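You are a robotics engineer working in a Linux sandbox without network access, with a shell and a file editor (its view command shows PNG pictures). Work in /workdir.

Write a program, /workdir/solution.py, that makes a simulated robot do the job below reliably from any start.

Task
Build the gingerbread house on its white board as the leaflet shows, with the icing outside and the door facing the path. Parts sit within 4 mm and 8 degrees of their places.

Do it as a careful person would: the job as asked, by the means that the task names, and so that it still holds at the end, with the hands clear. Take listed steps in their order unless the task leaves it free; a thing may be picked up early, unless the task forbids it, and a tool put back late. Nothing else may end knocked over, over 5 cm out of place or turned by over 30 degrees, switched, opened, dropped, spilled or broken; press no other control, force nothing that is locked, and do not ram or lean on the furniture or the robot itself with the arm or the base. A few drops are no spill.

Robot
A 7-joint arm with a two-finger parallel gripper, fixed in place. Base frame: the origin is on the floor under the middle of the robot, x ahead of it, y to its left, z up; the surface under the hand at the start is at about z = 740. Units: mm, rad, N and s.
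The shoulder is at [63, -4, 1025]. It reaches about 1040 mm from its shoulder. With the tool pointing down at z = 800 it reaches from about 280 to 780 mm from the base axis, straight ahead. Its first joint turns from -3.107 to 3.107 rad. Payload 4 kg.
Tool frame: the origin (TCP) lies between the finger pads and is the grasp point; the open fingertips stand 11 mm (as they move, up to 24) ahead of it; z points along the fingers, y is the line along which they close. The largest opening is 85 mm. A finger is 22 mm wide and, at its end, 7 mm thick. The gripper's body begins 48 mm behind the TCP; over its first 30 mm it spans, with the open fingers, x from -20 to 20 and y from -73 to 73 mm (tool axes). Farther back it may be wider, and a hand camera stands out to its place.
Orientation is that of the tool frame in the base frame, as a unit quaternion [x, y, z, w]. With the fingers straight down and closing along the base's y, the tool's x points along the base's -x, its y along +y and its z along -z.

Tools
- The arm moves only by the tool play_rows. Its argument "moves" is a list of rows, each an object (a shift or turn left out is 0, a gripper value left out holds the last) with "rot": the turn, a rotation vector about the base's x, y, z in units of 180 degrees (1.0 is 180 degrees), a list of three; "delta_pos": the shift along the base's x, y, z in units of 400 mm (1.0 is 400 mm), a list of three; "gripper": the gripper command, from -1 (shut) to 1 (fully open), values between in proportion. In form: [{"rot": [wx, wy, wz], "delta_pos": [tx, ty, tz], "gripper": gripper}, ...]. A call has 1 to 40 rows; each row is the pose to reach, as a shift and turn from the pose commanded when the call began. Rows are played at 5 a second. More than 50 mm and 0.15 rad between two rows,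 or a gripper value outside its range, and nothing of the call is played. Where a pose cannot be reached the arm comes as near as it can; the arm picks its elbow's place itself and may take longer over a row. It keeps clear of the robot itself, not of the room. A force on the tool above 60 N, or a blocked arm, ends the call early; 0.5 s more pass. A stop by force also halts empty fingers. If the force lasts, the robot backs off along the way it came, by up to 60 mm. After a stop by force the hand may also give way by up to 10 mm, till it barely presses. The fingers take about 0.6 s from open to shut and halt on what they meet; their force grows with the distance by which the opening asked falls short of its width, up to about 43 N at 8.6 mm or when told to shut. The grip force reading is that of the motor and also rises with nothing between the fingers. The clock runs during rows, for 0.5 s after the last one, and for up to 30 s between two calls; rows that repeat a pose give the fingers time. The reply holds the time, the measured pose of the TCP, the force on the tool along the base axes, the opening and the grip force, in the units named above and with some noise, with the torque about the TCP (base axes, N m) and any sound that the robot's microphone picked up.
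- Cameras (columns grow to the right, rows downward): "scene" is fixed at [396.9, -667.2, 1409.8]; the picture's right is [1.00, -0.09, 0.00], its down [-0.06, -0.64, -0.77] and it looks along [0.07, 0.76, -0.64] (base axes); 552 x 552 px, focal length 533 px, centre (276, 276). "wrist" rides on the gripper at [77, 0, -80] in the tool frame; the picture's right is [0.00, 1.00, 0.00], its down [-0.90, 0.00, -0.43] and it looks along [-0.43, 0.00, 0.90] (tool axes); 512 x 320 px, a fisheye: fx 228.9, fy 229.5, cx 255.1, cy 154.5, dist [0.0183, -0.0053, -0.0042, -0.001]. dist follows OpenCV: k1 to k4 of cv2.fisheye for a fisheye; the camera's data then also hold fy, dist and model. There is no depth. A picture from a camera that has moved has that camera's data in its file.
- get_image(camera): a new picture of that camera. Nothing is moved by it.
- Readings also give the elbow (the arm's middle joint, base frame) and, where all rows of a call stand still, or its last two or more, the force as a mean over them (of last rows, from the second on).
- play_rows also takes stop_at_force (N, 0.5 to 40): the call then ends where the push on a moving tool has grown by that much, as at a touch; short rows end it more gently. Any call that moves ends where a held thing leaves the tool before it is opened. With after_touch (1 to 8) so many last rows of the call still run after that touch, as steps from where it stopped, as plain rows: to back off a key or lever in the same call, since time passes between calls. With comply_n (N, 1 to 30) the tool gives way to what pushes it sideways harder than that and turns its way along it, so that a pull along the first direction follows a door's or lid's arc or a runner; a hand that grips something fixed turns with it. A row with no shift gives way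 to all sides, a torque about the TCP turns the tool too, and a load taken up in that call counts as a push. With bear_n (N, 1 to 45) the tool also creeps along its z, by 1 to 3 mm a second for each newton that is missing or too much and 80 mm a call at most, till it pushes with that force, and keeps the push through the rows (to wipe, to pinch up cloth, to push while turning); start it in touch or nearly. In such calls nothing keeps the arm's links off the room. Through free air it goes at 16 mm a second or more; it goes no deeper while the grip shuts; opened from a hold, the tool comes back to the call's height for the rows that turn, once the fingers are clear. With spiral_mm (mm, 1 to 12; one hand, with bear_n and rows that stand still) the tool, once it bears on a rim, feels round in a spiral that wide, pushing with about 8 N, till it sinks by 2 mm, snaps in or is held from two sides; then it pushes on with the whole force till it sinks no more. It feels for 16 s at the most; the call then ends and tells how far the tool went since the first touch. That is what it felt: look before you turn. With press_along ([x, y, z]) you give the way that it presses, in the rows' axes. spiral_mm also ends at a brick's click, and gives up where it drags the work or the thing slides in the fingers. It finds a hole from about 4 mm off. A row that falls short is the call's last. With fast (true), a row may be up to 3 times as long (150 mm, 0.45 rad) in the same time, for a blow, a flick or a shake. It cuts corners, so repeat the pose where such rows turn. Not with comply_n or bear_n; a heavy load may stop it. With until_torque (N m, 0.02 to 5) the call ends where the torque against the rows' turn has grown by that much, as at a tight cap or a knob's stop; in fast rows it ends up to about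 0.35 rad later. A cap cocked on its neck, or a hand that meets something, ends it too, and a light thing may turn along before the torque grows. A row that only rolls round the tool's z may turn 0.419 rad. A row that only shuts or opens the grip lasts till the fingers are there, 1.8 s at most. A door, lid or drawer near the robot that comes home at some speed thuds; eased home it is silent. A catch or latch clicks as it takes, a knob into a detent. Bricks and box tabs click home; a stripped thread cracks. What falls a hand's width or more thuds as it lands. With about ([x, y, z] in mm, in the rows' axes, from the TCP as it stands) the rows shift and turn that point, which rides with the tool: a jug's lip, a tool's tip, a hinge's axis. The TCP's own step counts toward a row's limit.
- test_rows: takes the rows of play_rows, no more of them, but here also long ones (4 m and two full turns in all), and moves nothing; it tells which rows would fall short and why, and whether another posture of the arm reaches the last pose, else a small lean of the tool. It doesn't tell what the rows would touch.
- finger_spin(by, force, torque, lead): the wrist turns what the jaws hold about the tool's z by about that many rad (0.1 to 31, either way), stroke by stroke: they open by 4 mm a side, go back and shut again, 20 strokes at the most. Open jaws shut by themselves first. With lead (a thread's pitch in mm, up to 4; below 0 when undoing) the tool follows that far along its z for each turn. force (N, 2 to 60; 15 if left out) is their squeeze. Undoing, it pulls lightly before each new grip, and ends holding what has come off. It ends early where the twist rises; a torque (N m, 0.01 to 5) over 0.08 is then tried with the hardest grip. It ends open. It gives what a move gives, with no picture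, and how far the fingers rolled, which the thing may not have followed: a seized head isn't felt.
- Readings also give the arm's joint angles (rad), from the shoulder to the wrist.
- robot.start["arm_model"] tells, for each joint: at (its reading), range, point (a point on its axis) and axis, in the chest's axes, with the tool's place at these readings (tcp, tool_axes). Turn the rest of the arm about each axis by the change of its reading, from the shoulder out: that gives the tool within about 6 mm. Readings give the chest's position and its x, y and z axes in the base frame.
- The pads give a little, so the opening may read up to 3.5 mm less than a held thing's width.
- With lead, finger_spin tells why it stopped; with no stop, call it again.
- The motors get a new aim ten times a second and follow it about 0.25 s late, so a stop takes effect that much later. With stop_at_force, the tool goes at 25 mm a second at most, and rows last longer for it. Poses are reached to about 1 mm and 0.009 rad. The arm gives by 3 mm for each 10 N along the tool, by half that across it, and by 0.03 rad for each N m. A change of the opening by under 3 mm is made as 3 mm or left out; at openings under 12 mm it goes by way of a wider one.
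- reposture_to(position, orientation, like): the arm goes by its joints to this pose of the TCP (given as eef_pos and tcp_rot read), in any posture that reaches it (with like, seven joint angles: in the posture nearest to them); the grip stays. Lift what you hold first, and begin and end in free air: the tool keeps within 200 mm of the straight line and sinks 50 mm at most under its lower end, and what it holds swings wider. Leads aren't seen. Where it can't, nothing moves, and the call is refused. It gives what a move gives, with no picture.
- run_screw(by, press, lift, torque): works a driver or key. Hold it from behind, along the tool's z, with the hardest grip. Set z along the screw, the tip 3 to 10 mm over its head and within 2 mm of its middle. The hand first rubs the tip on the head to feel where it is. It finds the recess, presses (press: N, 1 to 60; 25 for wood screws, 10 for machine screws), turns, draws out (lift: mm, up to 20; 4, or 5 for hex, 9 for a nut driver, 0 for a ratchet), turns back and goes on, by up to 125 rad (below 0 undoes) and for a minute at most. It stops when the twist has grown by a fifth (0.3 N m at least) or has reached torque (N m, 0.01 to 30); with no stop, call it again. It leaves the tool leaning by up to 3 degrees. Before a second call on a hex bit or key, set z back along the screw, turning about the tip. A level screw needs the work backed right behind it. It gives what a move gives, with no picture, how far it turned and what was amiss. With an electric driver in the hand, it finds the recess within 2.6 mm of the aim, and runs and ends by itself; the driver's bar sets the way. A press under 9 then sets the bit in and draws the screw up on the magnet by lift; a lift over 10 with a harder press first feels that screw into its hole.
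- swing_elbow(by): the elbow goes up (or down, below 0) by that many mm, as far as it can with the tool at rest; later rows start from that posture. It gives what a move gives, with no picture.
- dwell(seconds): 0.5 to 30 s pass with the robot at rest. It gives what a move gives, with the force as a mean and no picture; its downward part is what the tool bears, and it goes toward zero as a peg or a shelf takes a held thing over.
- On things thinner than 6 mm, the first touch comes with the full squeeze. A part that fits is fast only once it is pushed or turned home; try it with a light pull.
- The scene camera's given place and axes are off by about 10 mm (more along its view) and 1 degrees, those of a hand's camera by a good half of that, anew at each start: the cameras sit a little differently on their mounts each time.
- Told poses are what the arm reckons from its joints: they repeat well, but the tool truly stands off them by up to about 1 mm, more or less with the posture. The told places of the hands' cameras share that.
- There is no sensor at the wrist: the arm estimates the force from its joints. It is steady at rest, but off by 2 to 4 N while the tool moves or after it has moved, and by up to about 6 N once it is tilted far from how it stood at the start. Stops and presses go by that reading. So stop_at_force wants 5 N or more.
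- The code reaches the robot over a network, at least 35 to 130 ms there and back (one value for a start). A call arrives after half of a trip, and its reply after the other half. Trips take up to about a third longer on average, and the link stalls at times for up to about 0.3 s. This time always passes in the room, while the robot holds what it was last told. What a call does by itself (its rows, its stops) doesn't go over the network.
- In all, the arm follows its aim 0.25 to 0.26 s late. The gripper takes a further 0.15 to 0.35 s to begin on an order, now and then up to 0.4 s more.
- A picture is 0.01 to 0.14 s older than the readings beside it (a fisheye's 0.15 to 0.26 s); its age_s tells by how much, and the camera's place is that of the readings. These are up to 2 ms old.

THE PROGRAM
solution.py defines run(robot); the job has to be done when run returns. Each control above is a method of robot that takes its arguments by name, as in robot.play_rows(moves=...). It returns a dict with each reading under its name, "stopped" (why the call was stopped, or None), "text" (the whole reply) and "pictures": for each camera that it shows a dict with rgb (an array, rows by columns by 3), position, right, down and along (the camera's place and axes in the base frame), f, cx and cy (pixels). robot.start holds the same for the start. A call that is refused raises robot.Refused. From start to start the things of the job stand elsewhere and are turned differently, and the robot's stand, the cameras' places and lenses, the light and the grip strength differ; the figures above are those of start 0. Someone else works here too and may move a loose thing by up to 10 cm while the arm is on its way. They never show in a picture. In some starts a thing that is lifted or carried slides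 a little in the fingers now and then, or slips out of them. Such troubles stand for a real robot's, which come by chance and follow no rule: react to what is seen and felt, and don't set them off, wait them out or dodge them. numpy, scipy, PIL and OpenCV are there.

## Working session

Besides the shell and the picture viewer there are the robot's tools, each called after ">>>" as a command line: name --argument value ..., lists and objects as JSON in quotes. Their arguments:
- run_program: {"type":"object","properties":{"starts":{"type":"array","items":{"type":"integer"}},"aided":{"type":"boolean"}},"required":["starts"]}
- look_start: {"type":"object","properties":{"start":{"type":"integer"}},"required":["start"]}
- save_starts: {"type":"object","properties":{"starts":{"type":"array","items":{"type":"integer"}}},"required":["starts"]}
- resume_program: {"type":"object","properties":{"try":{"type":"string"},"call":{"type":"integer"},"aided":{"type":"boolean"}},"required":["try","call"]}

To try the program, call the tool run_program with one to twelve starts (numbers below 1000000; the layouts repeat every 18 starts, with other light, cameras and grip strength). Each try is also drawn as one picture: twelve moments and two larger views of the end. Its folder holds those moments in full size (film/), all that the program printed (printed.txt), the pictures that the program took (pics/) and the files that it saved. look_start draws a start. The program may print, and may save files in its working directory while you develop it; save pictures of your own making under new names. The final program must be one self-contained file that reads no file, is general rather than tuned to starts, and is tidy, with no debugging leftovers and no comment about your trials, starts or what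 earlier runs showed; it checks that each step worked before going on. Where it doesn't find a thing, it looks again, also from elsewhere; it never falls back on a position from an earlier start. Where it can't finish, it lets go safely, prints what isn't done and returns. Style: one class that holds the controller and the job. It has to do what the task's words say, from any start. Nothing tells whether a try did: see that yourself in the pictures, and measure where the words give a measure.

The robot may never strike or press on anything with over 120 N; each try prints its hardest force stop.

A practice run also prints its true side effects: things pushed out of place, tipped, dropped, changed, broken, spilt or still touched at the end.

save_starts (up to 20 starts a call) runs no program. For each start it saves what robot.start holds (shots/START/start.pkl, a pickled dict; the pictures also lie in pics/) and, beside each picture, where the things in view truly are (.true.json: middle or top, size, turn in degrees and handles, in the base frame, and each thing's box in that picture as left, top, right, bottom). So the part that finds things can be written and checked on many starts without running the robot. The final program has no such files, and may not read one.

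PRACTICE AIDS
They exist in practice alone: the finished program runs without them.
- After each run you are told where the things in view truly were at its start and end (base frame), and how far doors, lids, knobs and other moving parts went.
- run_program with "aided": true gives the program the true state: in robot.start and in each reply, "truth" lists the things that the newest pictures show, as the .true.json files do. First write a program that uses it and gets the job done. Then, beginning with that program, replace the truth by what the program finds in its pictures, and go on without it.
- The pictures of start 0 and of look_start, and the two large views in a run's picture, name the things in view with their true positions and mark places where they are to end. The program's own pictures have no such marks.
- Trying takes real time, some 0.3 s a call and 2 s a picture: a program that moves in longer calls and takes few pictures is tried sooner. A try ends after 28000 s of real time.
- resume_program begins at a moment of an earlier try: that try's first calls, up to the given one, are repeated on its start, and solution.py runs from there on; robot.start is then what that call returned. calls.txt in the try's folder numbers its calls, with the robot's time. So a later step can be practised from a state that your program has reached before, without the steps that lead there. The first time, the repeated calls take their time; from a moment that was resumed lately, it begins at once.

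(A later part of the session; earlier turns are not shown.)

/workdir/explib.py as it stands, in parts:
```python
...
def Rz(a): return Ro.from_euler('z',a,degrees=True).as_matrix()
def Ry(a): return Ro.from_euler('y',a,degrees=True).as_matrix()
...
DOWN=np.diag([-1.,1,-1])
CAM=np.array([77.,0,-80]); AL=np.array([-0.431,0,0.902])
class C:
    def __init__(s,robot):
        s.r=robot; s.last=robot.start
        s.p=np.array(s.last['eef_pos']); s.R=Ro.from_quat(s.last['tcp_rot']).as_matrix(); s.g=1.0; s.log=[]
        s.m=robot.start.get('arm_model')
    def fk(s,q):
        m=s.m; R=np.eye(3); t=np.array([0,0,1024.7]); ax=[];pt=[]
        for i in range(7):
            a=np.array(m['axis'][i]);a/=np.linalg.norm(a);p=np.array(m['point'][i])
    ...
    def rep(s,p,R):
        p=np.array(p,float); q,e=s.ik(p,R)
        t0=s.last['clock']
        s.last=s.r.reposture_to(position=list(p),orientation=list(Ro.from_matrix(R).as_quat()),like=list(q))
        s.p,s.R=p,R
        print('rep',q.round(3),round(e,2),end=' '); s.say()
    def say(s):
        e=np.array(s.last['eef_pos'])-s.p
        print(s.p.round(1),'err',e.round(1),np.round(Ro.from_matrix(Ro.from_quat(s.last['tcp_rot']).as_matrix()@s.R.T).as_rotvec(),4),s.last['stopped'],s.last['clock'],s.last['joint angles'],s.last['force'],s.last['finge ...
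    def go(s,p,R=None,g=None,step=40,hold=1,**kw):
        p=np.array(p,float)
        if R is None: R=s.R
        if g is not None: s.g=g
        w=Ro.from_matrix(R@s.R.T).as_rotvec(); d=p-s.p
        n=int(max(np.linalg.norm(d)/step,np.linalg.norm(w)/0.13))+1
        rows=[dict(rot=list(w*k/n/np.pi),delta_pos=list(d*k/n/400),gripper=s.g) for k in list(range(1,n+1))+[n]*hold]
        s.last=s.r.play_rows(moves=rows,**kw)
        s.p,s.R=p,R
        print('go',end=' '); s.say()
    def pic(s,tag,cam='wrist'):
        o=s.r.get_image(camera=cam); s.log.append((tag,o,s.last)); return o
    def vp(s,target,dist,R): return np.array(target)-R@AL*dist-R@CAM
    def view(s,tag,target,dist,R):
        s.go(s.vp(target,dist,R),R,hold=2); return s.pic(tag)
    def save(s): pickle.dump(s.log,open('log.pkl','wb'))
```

```bash
cd /workdir; cat runs/004_start14/printed.txt | cut -c1-200 | head -32; python3 -c "
import pickle,cv2,numpy as np
L=pickle.load(open('runs/004_start14/log.pkl','rb'))
for t,o,l in L:
    print(t,l['clock'],[ (x['centre'],x['yaw']) for x in o['truth'] if 'board' in x['name']])
ims=[]
for t,o,l in L[:-1]:
    im=o['pictures']['wrist']['rgb'][...,::-1].copy(); cv2.putText(im,t,(5,20),0,.7,(0,255,255),2); ims.append(im)
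while len(ims)%4: ims.append(ims[0]*0)
cv2.imwrite('v/a.png',np.vstack([np.hstack(ims[i:i+4]) for i in range(0,len(ims),4)]))
"
```

```text
rep [ 0.184  0.538 -0.     1.602  0.304  1.072 -1.91 ] 0.0 [532.    6.5 918.3] err [ 0.7 -0.1  0.1] [ 0.0039 -0.0024  0.0032] None 3.6 [0.206, 0.536, 0.037, 1.604, 0.281, 1.065, -1.888] [-1.1, 1.1, 0.
go [532.   33.9 824.6] err [-0.3  0.7 -0.3] [-0.0013 -0.0017 -0.0011] None 5.2 [0.428, 0.747, 0.14, 1.648, 0.412, 0.939, -2.168] [-0.9, 2.4, -0.8] 85.0 0.1 fk [-0.3 -0.4  0.2]
go [ 5.317e+02 -7.000e-01  8.608e+02] err [-0.1 -0.4  0.5] [-0.0025 -0.0026  0.0006] None 7.6 [-0.154, 0.574, -0.291, 1.761, 0.333, 0.789, -1.107] [-0.3, 0.0, -0.9] 85.0 0.0 fk [-0.1 -0.5  0.3]
go [497.1  -1.  824.6] err [-0.5  0.2  0. ] [ 0.0009  0.0016 -0.0039] None 10.0 [0.155, 0.48, 0.211, 2.309, 0.887, -0.131, -0.895] [-0.2, 0.6, 0.8] 85.0 0.1 fk [ 0.1  0.1 -0.3]
go [557.2  -1.  896.7] err [-0.  -0.1 -0.1] [0.004  0.0007 0.    ] None 12.6 [-0.361, 0.66, -0.585, 1.55, 0.4, 1.045, -0.328] [0.1, -0.3, 0.4] 85.0 0.1 fk [-0.5 -0.  -0.1]
go [531.7  -1.3 860.8] err [0.1 0.2 0.4] [ 0.0025 -0.0026 -0.0006] None 15.0 [-0.553, 0.7, -0.787, 1.749, 0.557, 0.853, 0.33] [0.6, 0.8, 0.3] 85.0 0.2 fk [-0.  -0.3 -0.1]
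go [532.  -35.9 824.6] err [ 0.4  0.  -0.6] [-0.0004  0.      0.    ] None 17.4 [-0.935, 1.105, -1.148, 1.613, 0.614, 1.012, 1.314] [-1.4, -0.1, 2.1] 85.0 0.1 fk [ 0.2  0.4 -0.1]
go [532.   24.6 857.5] err [0.7 0.2 0.3] [ 0.0015 -0.0029 -0.0012] None 19.4 [-0.36, 0.796, -0.873, 1.658, 0.831, 1.14, 0.763] [-0.3, -0.2, -0.3] 85.0 0.1 fk [-0.4 -0.5  0.1]
go [437.   -1.  789.6] err [ 0.3  0.2 -0.3] [ 0.0043 -0.0027 -0.0011] None 23.2 [0.302, 0.579, 0.426, 2.527, 0.572, -0.447, -0.574] [-0.9, 2.2, 0.6] 85.0 0.0 fk [0.7 0.  0.5]
go [487.   49.  789.6] err [-0.5  0.3  0.1] [ 0.0039 -0.0027  0.0009] None 24.6 [0.414, 0.595, 0.342, 2.358, 0.485, -0.26, -0.67] [-0.7, 0.9, 0.2] 85.0 0.0 fk [0.2 0.2 0.3]
go [487.  -51.  789.6] err [-0.2 -0.5 -0.3] [ 0.002  -0.0007  0.0004] None 26.2 [0.007, 0.588, 0.246, 2.353, 0.749, -0.311, -0.602] [-0.2, 1.9, 1.9] 85.0 0.1 fk [-0.3  0.9  0.1]
go [537.   -1.  789.6] err [-0.3  0.7 -0.2] [ 0.002  -0.0007  0.0004] None 27.7 [0.12, 0.621, 0.169, 2.206, 0.661, -0.161, -0.682] [-0.7, -1.9, 0.2] 85.0 0.0 fk [0.2 0.8 0.3]
go [577.   -1.  789.6] err [-0.3  0.1  0.2] [ 0.002  -0.0007  0.0004] None 29.1 [0.024, 0.66, 0.042, 2.072, 0.693, -0.044, -0.696] [-1.6, -1.0, -0.3] 85.0 0.0 fk [-0.5  0.1 -0.8]
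go [552.   89.  789.6] err [-0.3  0.3 -0. ] [-0.     -0.0007  0.    ] None 30.7 [0.405, 0.651, 0.229, 2.122, 0.515, -0.061, -0.773] [0.5, -0.9, -0.1] 85.0 0.1 fk [ 0.7 -0.5 -0.2]
go [552.  -91.  789.6] err [ 0.3 -0.2  0.4] [ 0.002  -0.0007  0.0004] None 32.7 [-0.307, 0.649, -0.073, 2.112, 0.939, -0.082, -0.695] [-0.6, 2.5, -0.1] 85.0 0.0 fk [-0.8 -0.5 -0.5]
go [552.5 -91.  789.6] err [-0.2 -0.2  0.3] [ 0.002  -0.0007  0.0004] None 33.7 [-0.307, 0.649, -0.073, 2.112, 0.939, -0.082, -0.695] [-0.7, 2.5, -0.2] 85.0 0.0 fk [-0.8 -0.5 -0.4]
go [553.  -91.  789.6] err [-0.1  0.   0.2] [ 0.002  -0.0007  0.0004] None 34.6 [-0.305, 0.649, -0.075, 2.108, 0.939, -0.08, -0.695] [-1.1, 2.5, -0.5] 85.0 0.0 fk [0.7 0.4 0.6]
go [552.5 -91.  789.6] err [0.5 0.  0.3] [ 0.002  -0.0007  0.0004] None 35.6 [-0.305, 0.649, -0.075, 2.108, 0.939, -0.08, -0.695] [-1.2, 2.4, -0.7] 85.0 0.1 fk [0.6 0.4 0.5]
go [552.  -91.  789.6] err [-0.  -0.4  0.4] [ 0.002  -0.0007  0.0004] None 36.5 [-0.307, 0.649, -0.073, 2.112, 0.939, -0.082, -0.693] [-1.4, 2.6, -0.8] 85.0 0.1 fk [-0.5 -0.3 -0.5]
go [552.  -90.5 789.6] err [-0.4  0.1  0.2] [ 0.002  -0.0007  0.0004] None 37.5 [-0.302, 0.648, -0.07, 2.114, 0.935, -0.084, -0.693] [-1.0, 3.3, -0.7] 85.0 0.0 fk [-0.4  0.1 -0.2]
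go [552.  -90.  789.6] err [-0.4 -0.4  0.2] [ 0.002  -0.0007  0.0004] None 38.5 [-0.302, 0.648, -0.07, 2.114, 0.935, -0.084, -0.693] [-1.0, 3.2, -0.7] 85.0 0.1 fk [-0.4  0.1 -0.2]
go [552.  -91.  789.6] err [-0.4  0.7 -0.5] [ 0.002  -0.0007  0.0004] None 39.4 [-0.298, 0.649, -0.066, 2.114, 0.934, -0.087, -0.693] [-0.5, 2.4, -1.2] 85.0 0.0 fk [-0.   0.5  0.2]
go [552.  -91.  790.6] err [ 0.3 -0.1  0.1] [ 0.002  -0.0007  0.0004] None 40.4 [-0.309, 0.648, -0.079, 2.11, 0.939, -0.079, -0.695] [-0.4, 1.7, -1.1] 85.0 0.1 fk [ 0.3  0.7 -0.2]
go [552.  -91.  789.6] err [ 0.1 -0.2 -0.2] [ 0.002  -0.0007  0.0004] None 41.3 [-0.305, 0.649, -0.073, 2.11, 0.937, -0.084, -0.693] [-1.1, 1.8, -0.5] 85.0 0.1 fk [1.1 0.6 0.9]
go [552.  -91.  889.6] err [-0.   0.2  0.3] [-0.     -0.0007  0.    ] None 42.7 [-0.771, 0.524, -0.719, 2.014, 0.784, 0.358, -0.494] [-0.9, 0.0, -1.0] 85.0 0.1 fk [0.5 0.2 0.6]
go [ 546.1 -307.   877.6] err [-0.1 -0.3 -0.1] [ 0.002  -0.0007  0.0004] None 44.7 [-1.279, 0.827, -0.949, 1.696, 0.717, 0.592, 0.101] [-1.0, -1.0, 0.0] 85.0 0.0 fk [ 0.1 -0.1  0.2]
go [ 546.  -307.   797.6] err [-0.1  0.7 -0.2] [ 0.002  -0.0007  0.0004] None 46.0 [-1.185, 0.913, -0.764, 1.759, 0.819, 0.384, 0.028] [-2.7, -0.6, 1.3] 85.0 0.0 fk [-0.  -0.  -0.2]
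go [ 591.5 -325.2  833.4] err [-0.4 -0.3  0.3] [ 0.0025 -0.0001 -0.0039] None 49.1 [-0.7, 1.306, -0.538, 0.363, 0.339, 1.813, -0.552] [-1.1, 1.0, -0.5] 85.0 0.0 fk [ 0.  -0.   0.3]
go [ 408.1 -339.   877.6] err [ 0.1 -0.1  0.4] [0.002  0.0012 0.0004] None 52.1 [-1.684, 0.768, -1.059, 1.92, 0.635, 0.545, 0.367] [0.4, -0.1, 0.9] 85.0 0.0 fk [-0.5 -0.1 -0.3]
go [ 408.  -339.   797.6] err [-0.2  0.2 -0.1] [0.0039 0.0012 0.0009] None 53.4 [-1.55, 0.855, -0.822, 1.984, 0.759, 0.312, 0.302] [0.9, -0.2, -0.1] 85.0 0.1 fk [ 0.1 -1.1  0.2]
go [ 453.5 -357.2  833.4] err [0.2 0.7 0. ] [-0.0042 -0.0019  0.0047] None 56.5 [-0.991, 1.026, -0.494, 1.044, 0.291, 1.466, -0.471] [-1.3, 1.6, 0.1] 85.0 0.0 fk [ 0.3  0.4 -0.2]
go [ 675.5 -117.7  829.6] err [-0.1  0.   0.1] [ 0.0001 -0.0024 -0.0026] None 59.2 [-0.08, 0.829, -0.131, 1.443, 0.724, 0.771, -1.553] [-0.5, -0.2, -0.8] 85.0 0.1 fk [ 1.  -0.2  0.7]
B0 3.6 [([532.0, -1.0, 750.0], 87.0)]
B1 5.2 [([532.0, -1.0, 750.0], 87.0)]
B2 7.6 [([532.0, -1.0, 750.0], 87.0)]
B3 10.0 [([532.0, -1.0, 750.0], 87.0)]
B4 12.6 [([532.0, -1.0, 750.0], 87.0)]
B5 15.0 [([532.0, -1.0, 750.0], 87.0)]
B6 17.4 [([532.0, -1.0, 750.0], 87.0)]
B7 19.4 [([532.0, -1.0, 750.0], 87.0)]
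Bc0 23.2 [([586.0, 43.0, 750.0], 86.0)]
Bc1 24.6 [([586.0, 43.0, 750.0], 86.0)]
Bc2 26.2 [([586.0, 43.0, 750.0], 86.0)]
Bc3 27.7 [([586.0, 43.0, 750.0], 86.0)]
Bc4 29.1 [([586.0, 43.0, 750.0], 86.0)]
Bc5 30.7 [([586.0, 43.0, 750.0], 86.0)]
Bc6 32.7 [([586.0, 43.0, 750.0], 86.0)]
R0a 46.0 [([586.0, 43.0, 750.0], 86.0)]
R0b 49.1 [([586.0, 43.0, 750.0], 86.0)]
R1a 53.4 [([586.0, 43.0, 750.0], 86.0)]
R1b 56.5 [([586.0, 43.0, 750.0], 86.0)]
C0 59.2 [([586.0, 43.0, 750.0], 86.0)]
C1 62.0 [([586.0, 43.0, 750.0], 86.0)]
C2 67.8 [([586.0, 43.0, 750.0], 86.0)]
C3 69.4 [([586.0, 43.0, 750.0], 86.0)]
S0 72.6 [([586.0, 43.0, 750.0], 86.0)]
scene 74.2 [([586.0, 43.0, 750.0], 86.0)]
```

View /workdir/v/a.png

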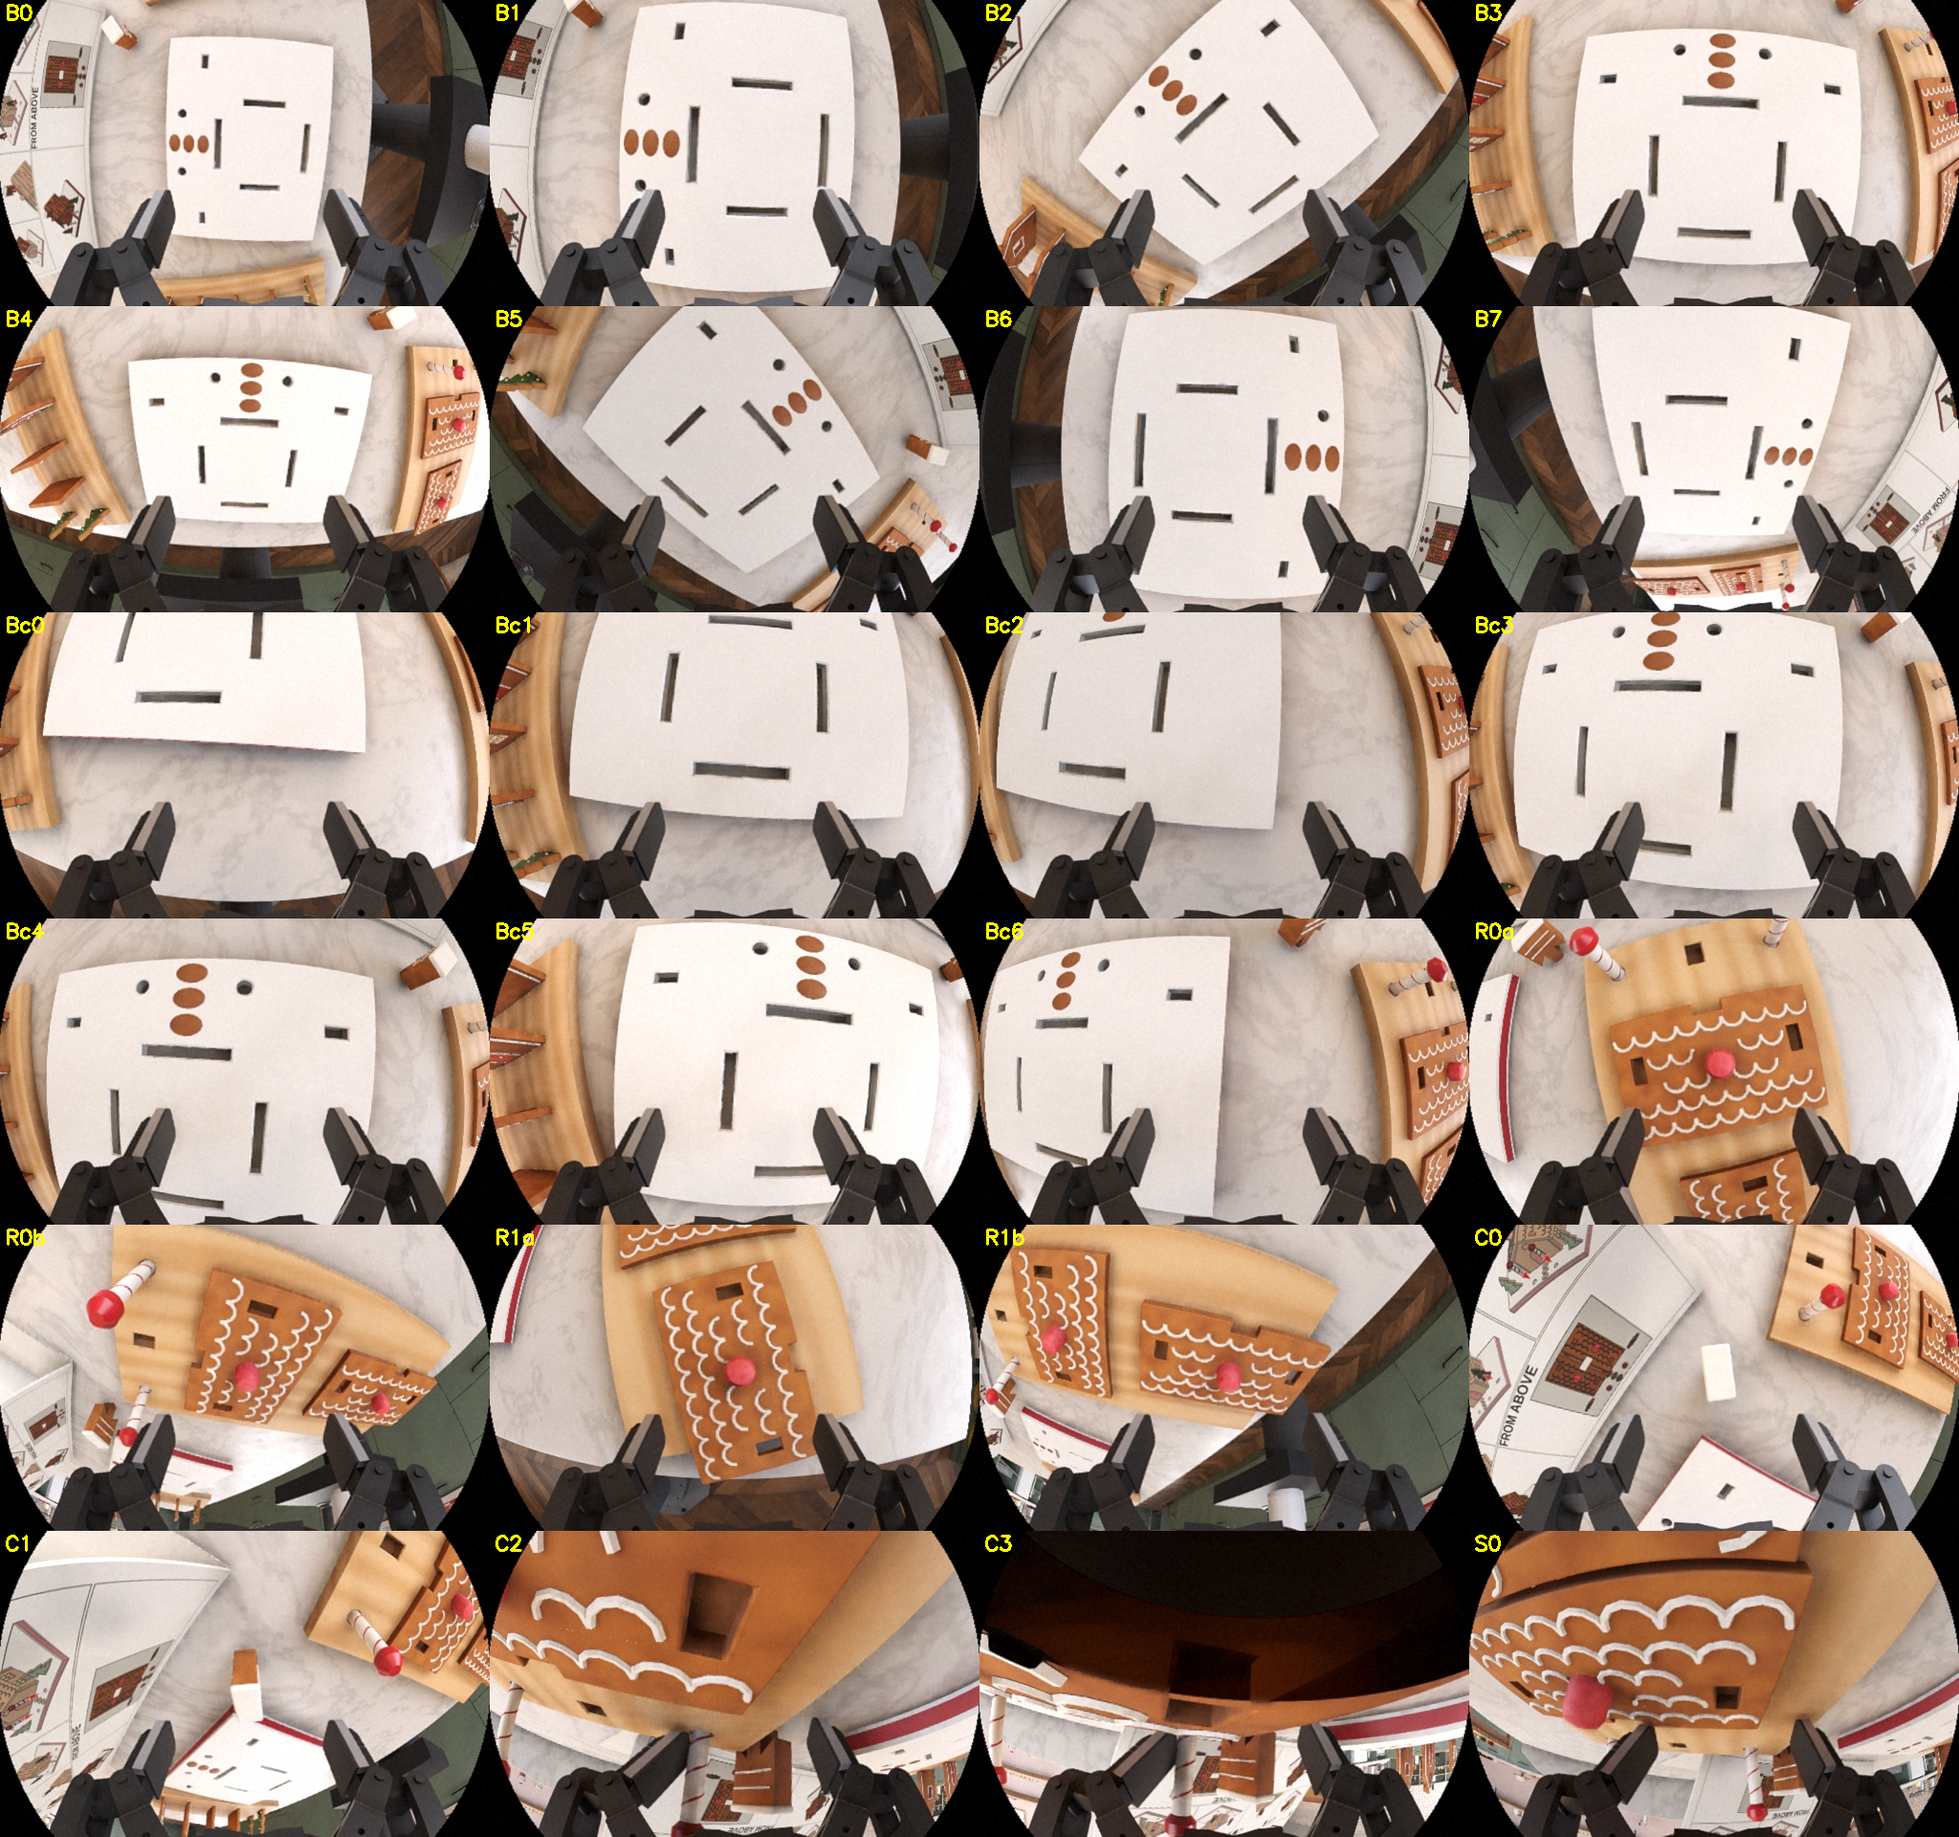

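```bash
cd /workdir; cat > vis.py <<'EOF'
import numpy as np, cv2, pickle
from scipy.spatial.transform import Rotation as Ro
from scipy.optimize import least_squares
from scipy.ndimage import map_coordinates
from explib import Rz,Ry,Rx
def cam(p,he=np.zeros(6)):
    R=np.array([p['right'],p['down'],p['along']]).T
    u,_,v=np.linalg.svd(R);R=u@v
    t=np.array(p['position'])+R@he[:3]
    return R@Ro.from_rotvec(he[3:6]).as_matrix(),t
def proj(p,X,he=np.zeros(6)):
    R,t=cam(p,he); c=(X-t)@R
    if 'dist' in p:
        r=np.hypot(c[...,0],c[...,1])+1e-9; th=np.arctan2(r,c[...,2]); k=p['dist']; t2=th*th
        d=th*(1+t2*(k[0]+t2*(k[1]+t2*(k[2]+t2*k[3]))))/r
        s=1+(he[6] if len(he)>6 else 0); o=he[7:9] if len(he)>7 else (0,0)
        return np.stack([p['f']*s*d*c[...,0]+p['cx']+o[0],p['fy']*s*d*c[...,1]+p['cy']+o[1]],-1)
    return np.stack([p['f']*c[...,0]/c[...,2]+p['cx'],p['f']*c[...,1]/c[...,2]+p['cy']],-1)
def rect(p,o,ex,ey,xr,yr,s,he=np.zeros(6),grid=10):
    xs=np.arange(xr[0],xr[1],1/s); ys=np.arange(yr[1],yr[0],-1/s)
    X=o+xs[None,:,None]*ex+ys[:,None,None]*ey
    uv=proj(p,X,he).astype(np.float32)
    im=cv2.remap(p['rgb'][...,::-1],uv[...,0],uv[...,1],cv2.INTER_CUBIC)
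    if grid:
        ov=im.copy()
        for x in np.arange(np.ceil(xr[0]/grid)*grid,xr[1],grid):
            c=int(round((x-xr[0])*s)); cv2.line(ov,(c,0),(c,im.shape[0]),(255,200,0),1); cv2.putText(im,str(int(x)),(c+1,10),0,.35,(255,0,0));cv2.putText(ov,str(int(x)),(c+1,10),0,.35,(255,0,0))
        for y in np.arange(np.ceil(yr[0]/grid)*grid,yr[1],grid):
            c=int(round((yr[1]-y)*s)); cv2.line(ov,(0,c),(im.shape[1],c),(255,200,0),1); cv2.putText(im,str(int(y)),(0,c-1),0,.35,(255,0,0));cv2.putText(ov,str(int(y)),(0,c-1),0,.35,(255,0,0))
        im=cv2.addWeighted(im,.65,ov,.35,0)
    return im
def load(run): return {t:o['pictures'][list(o['pictures'])[0]] for t,o,l in pickle.load(open(f'runs/{run}/log.pkl','rb'))}
EOF
python3 -c "
from vis import *
L=load('004_start14')
Q=Rz(87)
ims=[rect(L[k],np.array([532,-1,760.]),Q[:,0],Q[:,1],(-140,140),(-110,110),3.5) for k in ['B1','B3','B6','B4']]
cv2.imwrite('v/a.png',np.vstack([np.hstack(ims[:2]),np.hstack(ims[2:])]))
"
```

```text
(no output)
```

View /workdir/v/a.png

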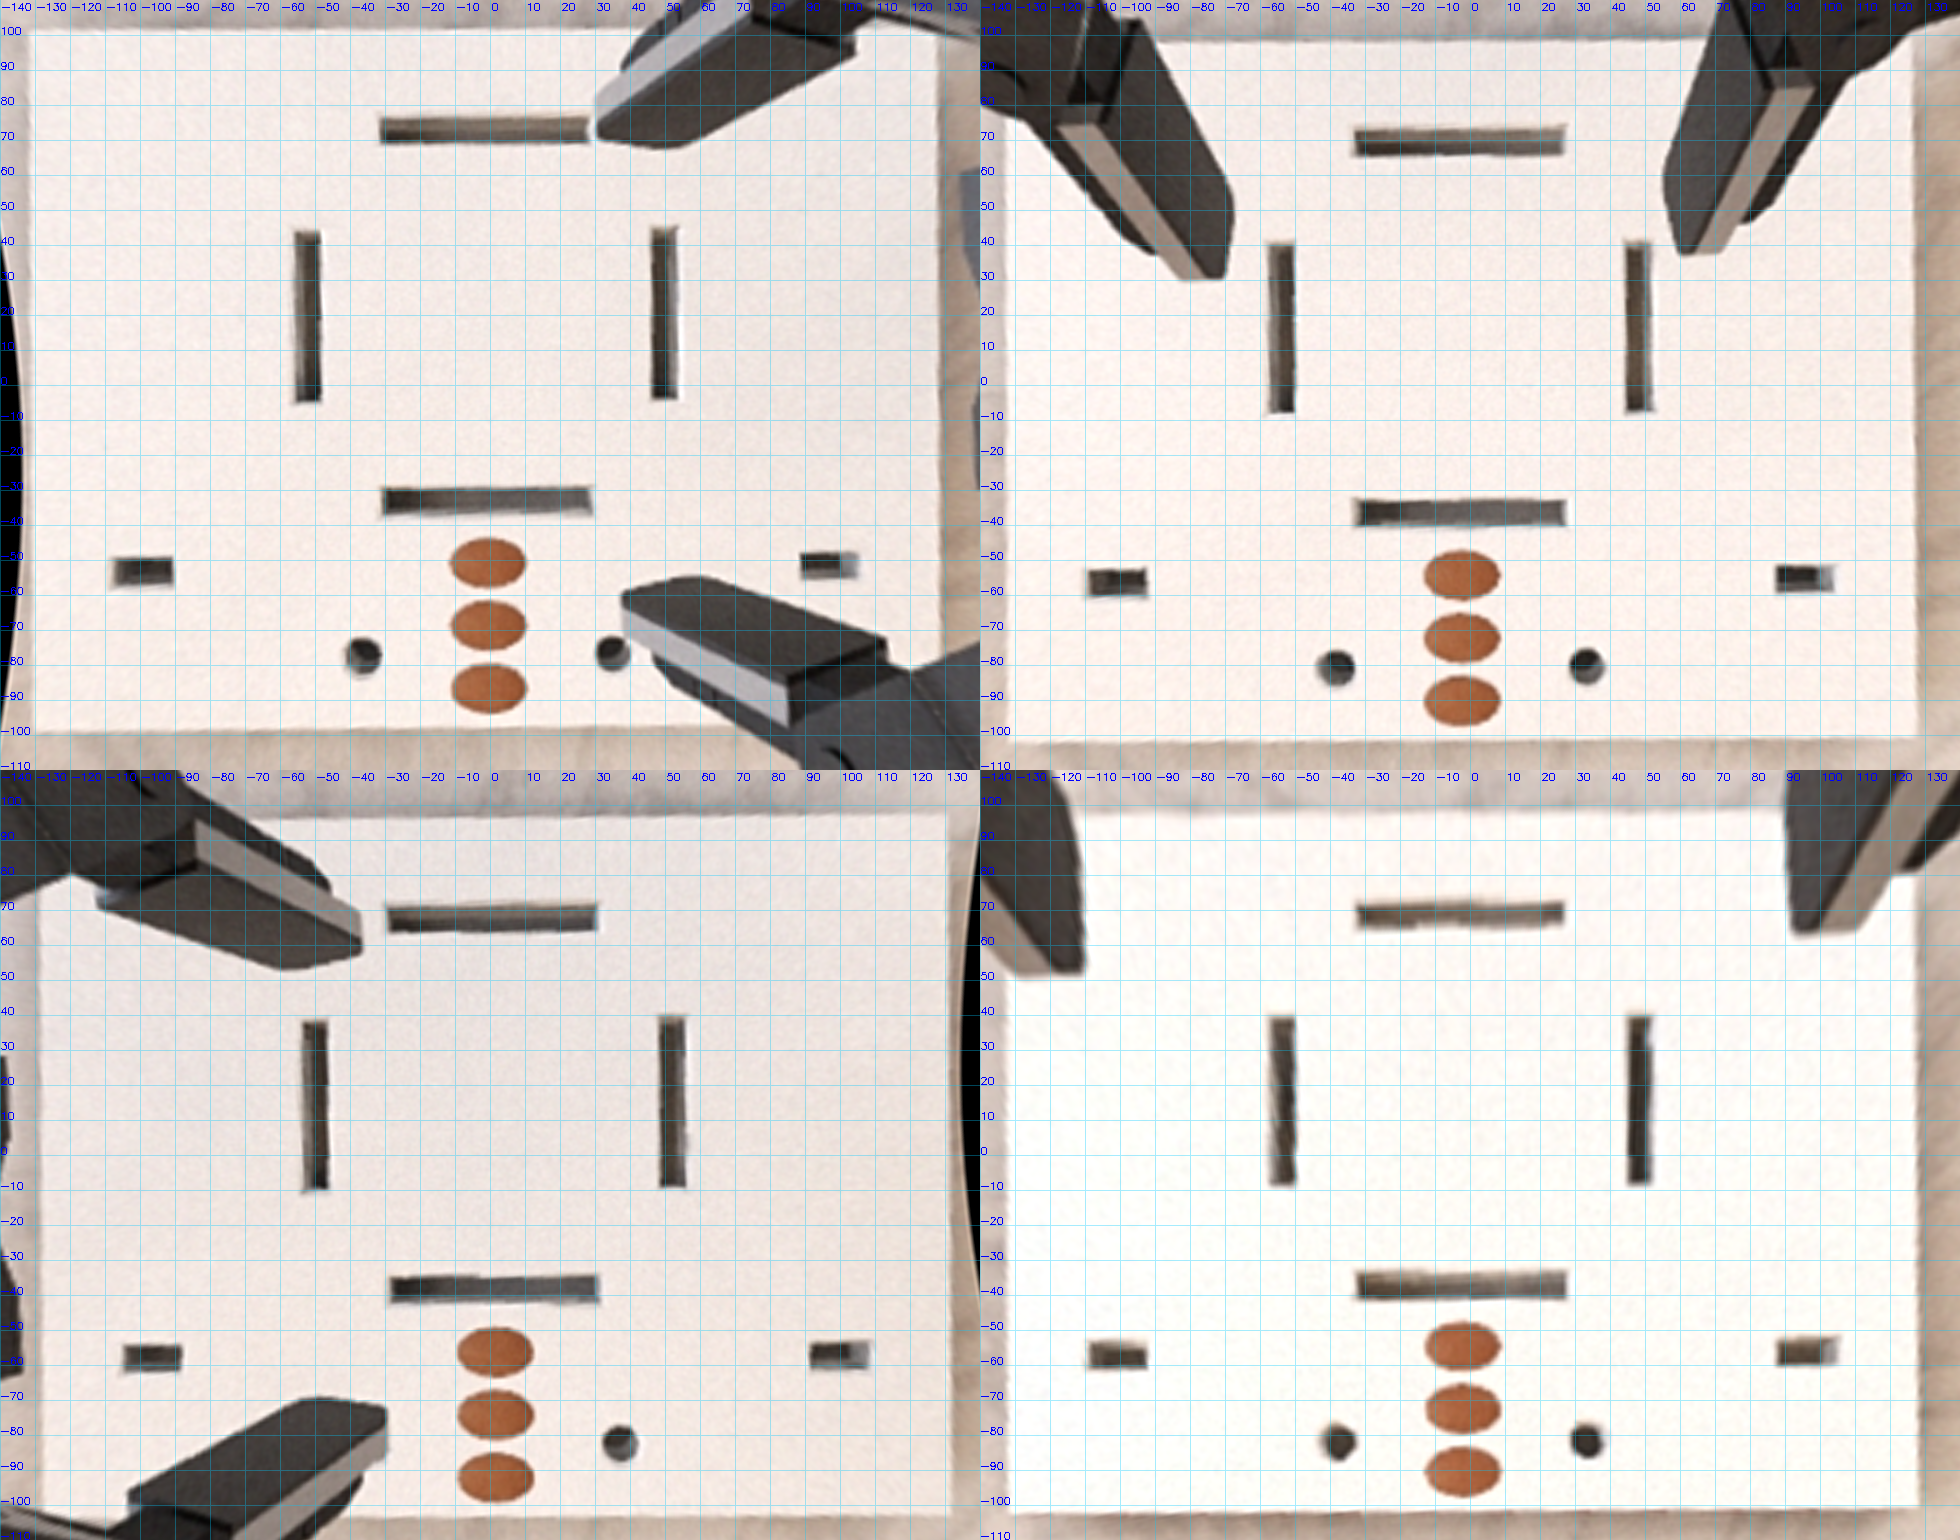

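```bash
cd /workdir; cat > ba.py <<'EOF'
from vis import *
import sys
def geom(g):
    yc,dg,dw,lg,lw,w,tx,ty,tl,hx,hy,hr,s0,ds,sa,sb,bx,by=g
    P=[];N=[];K=[]
    def rc(cx,cy,a,b,k,m=1.5):
        for sx in(-1,1):
            for t in np.linspace(-1,1,max(2,int(g0b(a,b,k)[1]/2.5))): P.append((cx+sx*a/2,cy+t*(b/2-m),0));N.append((sx,0,0));K.append(k)
            for t in np.linspace(-1,1,max(2,int(g0b(a,b,k)[0]/2.5))): P.append((cx+t*(a/2-m),cy+sx*b/2,0));N.append((0,sx,0));K.append(k)
    def g0b(a,b,k): return {0:(60,10),1:(10,48),2:(17,10),5:(100,80)}[k]
    def el(cx,cy,a,b,k):
        for t in np.arange(16)*np.pi/8: P.append((cx+a*np.cos(t),cy+b*np.sin(t),0 if k==3 else .3));n=np.array([np.cos(t)/a,np.sin(t)/b,0]);N.append(n/np.linalg.norm(n));K.append(k)
    for s in(-1,1):
        rc(0,yc+s*dg,lg,w,0);rc(s*dw,yc,w,lw,1);rc(s*tx,ty,tl,w,2);el(s*hx,hy,hr,hr,3)
    for i in range(3): el(0,s0-i*ds,sa,sb,4)
    rc(0,0,bx,by,5,5)
    return np.array(P),np.array(N),np.array(K)
g0=np.array([18,52.5,51.5,60.5,48.5,7.8,98,-54,16.8,36,-79,5.2,-52,18,11,7,260,200])
def world(P,b): return P@(Rz(b[3])).T+b[:3]
def measure(p,X,Nw,K,he,rng):
    uv=proj(p,X,he); T=np.cross(Nw,[0,0,1]); t=proj(p,X+T*.1,he)-uv; t/=np.linalg.norm(t,axis=1)[:,None]
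    n=np.c_[t[:,1],-t[:,0]]; n*=np.sign(((proj(p,X+Nw*.1,he)-uv)*n).sum(1))[:,None]
    im=p['rgb'].astype(float); im=im[...,2]
    im=(im/255)**GAM
    s=np.arange(-rng-1,rng+1.01,.25); q=uv[:,None]+n[:,None]*s[None,:,None]
    v=map_coordinates(im,[q[...,1],q[...,0]],order=3,mode='nearest')
    from scipy.ndimage import gaussian_filter1d
    d=gaussian_filter1d(v,2.5,axis=1,order=1)*4; d[K==5]*=-1
    i=d[:,4:-4].argmax(1)+4; r=np.arange(len(i)); a,b,c=d[r,i-1],d[r,i],d[r,i+1]
    off=s[i]+.25*.5*(a-c)/(a-2*b+c-1e-12)
    ok=(b>0.03)&(i>4)&(i<len(s)-5)&(uv[:,0]>5)&(uv[:,0]<506)&(uv[:,1]>5)&(uv[:,1]<315)&(np.hypot(uv[:,0]-255,uv[:,1]-155)<245)
    ok&=~((uv[:,1]>190)&(np.abs(np.abs(uv[:,0]-255)-130)<65))&(uv[:,1]<305)
    return uv+n*off[:,None],n,ok
GAM=float(sys.argv[1]) if len(sys.argv)>1 else 1
if __name__=='__main__':
  L=load('004_start14')
  keys=[k for k in L if k[0]=='B']
  x=np.r_[np.zeros(9),532,-1,760,87,586,43,760,86,g0]
  def un(x,k): return x[:9],(x[13:17] if 'c' in k else x[9:13]),x[17:]
  for it,rng in enumerate([8,6,4,3,2,2,2]):
    M=[]
    for k in keys:
        he,b,g=un(x,k);P,N,K=geom(g)
        M.append(measure(L[k],world(P,b),N@Rz(b[3]).T,K,he,rng))
    free=np.ones(len(x),bool)
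    if it<4: free[17:]=False; free[6:9]=False
    if len(sys.argv)<3: free[6:9]=False
    def res(z,split=False):
        y=x.copy();y[free]=z;P,N,K=geom(y[17:]);o=[]
        for k,(m,n,ok) in zip(keys,M):
            he,b,g=un(y,k); o.append(((proj(L[k],world(P,b),he)-m)*n).sum(1)[ok])
        return o if split else np.concatenate(o)
    r=least_squares(res,x[free],loss='soft_l1',f_scale=.3,x_scale='jac');x[free]=r.x
    print(it,np.median(np.abs(r.fun)),len(r.fun))
  np.set_printoptions(suppress=True,precision=3,linewidth=150)
  print(x[:3],np.degrees(x[3:6]),x[6:9]);print(x[9:17]);print(x[17:])
  print([round(np.median(np.abs(o)),2) for o in res(r.x,True)])
  np.save('he14.npy',x[:6])
  # per view board pose
  P,N,K=geom(x[17:])
  for k,(m,n,ok) in zip(keys,M):
    he,b,g=un(x,k)
    rr=least_squares(lambda d:((proj(L[k],world(P,b+d),he)-m)*n).sum(1)[ok],np.zeros(4),loss='soft_l1',f_scale=.3)
    print(k,rr.x,np.median(np.abs(rr.fun)).round(3))
EOF
python3 ba.py 1 f| tail -22; python3 ba.py 2.2 | tail -19; python3 ba.py 1 | tail -19
```

```text
4 0.22067229620610043 5365
5 0.22646354326829038 5465
6 0.2265219339295253 5467
[-2.479  0.338 -0.848] [-0.311 -0.085 -0.008] [0.003 0.053 0.514]
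[532.485  -1.028 758.849  87.308 585.704  43.53  759.009  86.293]
[ 17.981  53.395  51.406  60.631  48.881   7.433  98.777 -54.839  16.743  35.915 -79.822   5.073 -53.178  18.004  10.897   7.232 261.083 200.889]
[np.float64(0.23), np.float64(0.21), np.float64(0.2), np.float64(0.16), np.float64(0.31), np.float64(0.2), np.float64(0.19), np.float64(0.19), np.float64(0.34), np.float64(0.19), np.float64(0.2), np.float64(0.42), np.float64(0.29), np.float64(0.2), np.float64(0.24)]
B0 [-0.014  0.054 -0.702 -0.028] 0.177
B1 [ 0.151 -0.106  0.133  0.078] 0.131
B2 [-0.072  0.114 -0.39  -0.025] 0.149
B3 [-0.165 -0.072  0.227  0.   ] 0.127
B4 [-0.192  0.317  0.321 -0.03 ] 0.23
B5 [ 0.18  -0.159 -0.052 -0.027] 0.152
B6 [0.045 0.043 0.266 0.04 ] 0.152
B7 [-0.034  0.061 -0.205 -0.065] 0.158
Bc0 [-0.083 -0.127 -0.185  0.075] 0.25
Bc1 [-0.113  0.008  0.096 -0.041] 0.157
Bc2 [ 0.027  0.031 -0.277 -0.06 ] 0.142
Bc3 [ 0.279  0.321  0.158 -0.038] 0.154
Bc4 [-0.138 -0.308 -0.222 -0.01 ] 0.161
Bc5 [ 0.004  0.047  0.199 -0.002] 0.173
Bc6 [ 0.11   0.158 -0.286  0.061] 0.217
[-2.584  0.251 -0.22 ] [-0.205 -0.072  0.009] [0. 0. 0.]
[532.481  -1.056 758.872  87.295 585.715  43.518 758.944  86.284]
[ 17.994  53.371  51.372  61.114  49.467   7.905  98.772 -54.789  17.267  35.908 -79.758   5.368 -53.158  18.002  11.155   7.482 260.99  200.714]
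[np.float64(0.21), np.float64(0.23), np.float64(0.21), np.float64(0.17), np.float64(0.3), np.float64(0.19), np.float64(0.18), np.float64(0.18), np.float64(0.39), np.float64(0.19), np.float64(0.25), np.float64(0.43), np.float64(0.29), np.float64(0.21), np.float64(0.25)]
B0 [-0.019 -0.003 -0.526 -0.036] 0.157
B1 [ 0.177 -0.095  0.051  0.076] 0.162
B2 [-0.083  0.089 -0.362 -0.01 ] 0.158
B3 [-0.157 -0.071  0.16  -0.005] 0.142
B4 [-0.171  0.278  0.445 -0.025] 0.198
B5 [ 0.182 -0.154 -0.026 -0.021] 0.159
B6 [0.033 0.057 0.198 0.03 ] 0.148
B7 [-0.021  0.086 -0.136 -0.051] 0.162
Bc0 [-0.118 -0.124 -0.175  0.093] 0.306
Bc1 [-0.084 -0.005  0.076 -0.06 ] 0.193
Bc2 [ 0.013  0.01  -0.262 -0.049] 0.189
Bc3 [ 0.288  0.339  0.107 -0.042] 0.182
Bc4 [-0.123 -0.294 -0.287 -0.001] 0.16
Bc5 [-0.015  0.035  0.203 -0.005] 0.202
Bc6 [ 0.075  0.196 -0.18   0.046] 0.249
[-2.575  0.275 -0.239] [-0.198 -0.074  0.   ] [0. 0. 0.]
[532.48   -1.026 758.889  87.302 585.702  43.555 758.971  86.294]
[ 17.974  53.375  51.392  60.618  48.865   7.429  98.797 -54.828  16.748  35.915 -79.806   5.074 -53.159  18.005  10.894   7.233 261.171 200.891]
[np.float64(0.2), np.float64(0.22), np.float64(0.21), np.float64(0.16), np.float64(0.3), np.float64(0.21), np.float64(0.18), np.float64(0.19), np.float64(0.37), np.float64(0.2), np.float64(0.21), np.float64(0.41), np.float64(0.3), np.float64(0.21), np.float64(0.23)]
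B0 [-0.034  0.04  -0.527 -0.029] 0.178
B1 [ 0.162 -0.114  0.09   0.081] 0.133
B2 [-0.067  0.112 -0.369 -0.02 ] 0.149
B3 [-0.157 -0.065  0.18  -0.002] 0.131
B4 [-0.151  0.297  0.424 -0.026] 0.224
B5 [ 0.183 -0.165 -0.039 -0.02 ] 0.161
B6 [0.035 0.05  0.22  0.028] 0.152
B7 [-0.03   0.07  -0.194 -0.062] 0.159
Bc0 [-0.115 -0.113 -0.194  0.082] 0.256
Bc1 [-0.104 -0.009  0.091 -0.06 ] 0.166
Bc2 [ 0.017  0.043 -0.258 -0.038] 0.159
Bc3 [ 0.297  0.329  0.101 -0.041] 0.163
Bc4 [-0.123 -0.293 -0.281 -0.015] 0.165
Bc5 [ 0.001  0.03   0.191 -0.009] 0.187
Bc6 [ 0.075  0.176 -0.205  0.052] 0.231
```

```bash
cd /workdir; python3 - <<'EOF'
s=open('explib.py').read()
s=s.replace("""        print('go',end=' '); s.say()
""","""        print('go',end=' '); s.say()
        if s.last['stopped'] or np.linalg.norm(s.last['eef_pos']-s.p)>4:
            print('RESYNC',s.last['text'].replace('\\n',' | '))
            s.p=np.array(s.last['eef_pos']); s.R=Ro.from_quat(s.last['tcp_rot']).as_matrix()
    def grip(s,w,hold=5): s.go(s.p,g=-1+2*w/85,hold=hold)
""")
s=s.replace("class C:","np.set_printoptions(suppress=True,linewidth=200)\nclass C:")
open('explib.py','w').write(s)
EOF
cat explib.py > solution.py; cat >> solution.py <<'EOF'
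def run(robot):
    c=C(robot)
    T={}
    for t in robot.start['truth']: T.setdefault(t['name'].replace('gingerbread ',''),[]).append(t)
    B=np.array(T['slotted house board'][0]['centre'])+[0,0,10]
    def look(az,el): return Rz(az)@Ry(-(el-25.5))@DOWN
    S=robot.start['pictures']['scene']
    def truth(o,n): return [(t['centre'],t['yaw'],t['tilt']) for t in o['truth'] if n in t['name']]
    try:
        R=look(90,10); c.rep(c.vp(B,260,R),R); c.pic('B0')
        for k,(az,el,d) in enumerate([(90,0,180),(180,20,220),(250,10,200)]):
            c.view(f'B{k+1}',B,d,look(az,el))
        for n,top,w in [('fir tree',822,5),('wall',819,-2),('door gable',858,6),('window gable',858,6)]:
            t=T[n][-1]; P=np.array([*t['centre'][:2],top-w]); R=Rz(t['yaw']+180)@DOWN
            c.rep(P+[0,0,90] if 'window' not in n else P+[-60,-30,90],R)
            # look at its face
            F=np.array(t['centre']); Rl=look(t['yaw']+90+50,50)
            c.go(c.vp(F,230,Rl)+[0,0,20],Rl); c.pic(n+' a')
            c.go(c.vp(F,170,Rl)+[0,0,30],Rl); c.pic(n+' b')
            c.go(P+[0,0,45],R); c.grip(28); o=c.pic(n+' hover'); print(n,truth(o,n))
            c.go(P,step=15); c.pic(n+' down'); c.grip(0,8); c.pic(n+' shut')
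            c.go(P+[0,0,45],step=8); o=c.pic(n+' up'); print(n,truth(o,n))
            c.go(P+[-80,-60,150])
            c.rep(B+[0,0,220],R);  c.go(B+[0,0,130]); o=c.pic(n+' board'); print(n,truth(o,n))
            c.go(B+[0,0,250])
            y=np.array(S['along']);z=np.array(S['down']);Rs=Ro.from_matrix(np.array([np.cross(y,z),y,z]).T).as_matrix()
            Ps=np.array(S['position'])+y*(200 if 'gable' in n else 160)-z*45
            c.rep(Ps+y*100,Rs); c.go(Ps,hold=2); c.pic(n+' s1','scene')
            c.go(Ps+y*60); c.go(Ps+y*60,Rs@Rz(90),hold=2);  c.pic(n+' s2','scene')
            c.go(Ps+y*200,Rs)
            c.rep([520,0,1100],R)
            c.rep(P+[-80,-60,150],R); c.go(P+[0,0,45]); c.go(P+[0,0,14]); o=c.pic(n+' back'); print(n,truth(o,n))
            c.go(P+[0,0,-2],step=4,stop_at_force=8); print(c.last['text'])
            c.grip(28); c.go(c.p+[0,0,40]); o=c.pic(n+' done'); print(n,truth(o,n))
            c.go(c.p+[-60,-30,50]); c.grip(85)
    finally:
        c.save()
EOF
```

```text
(no output)
```

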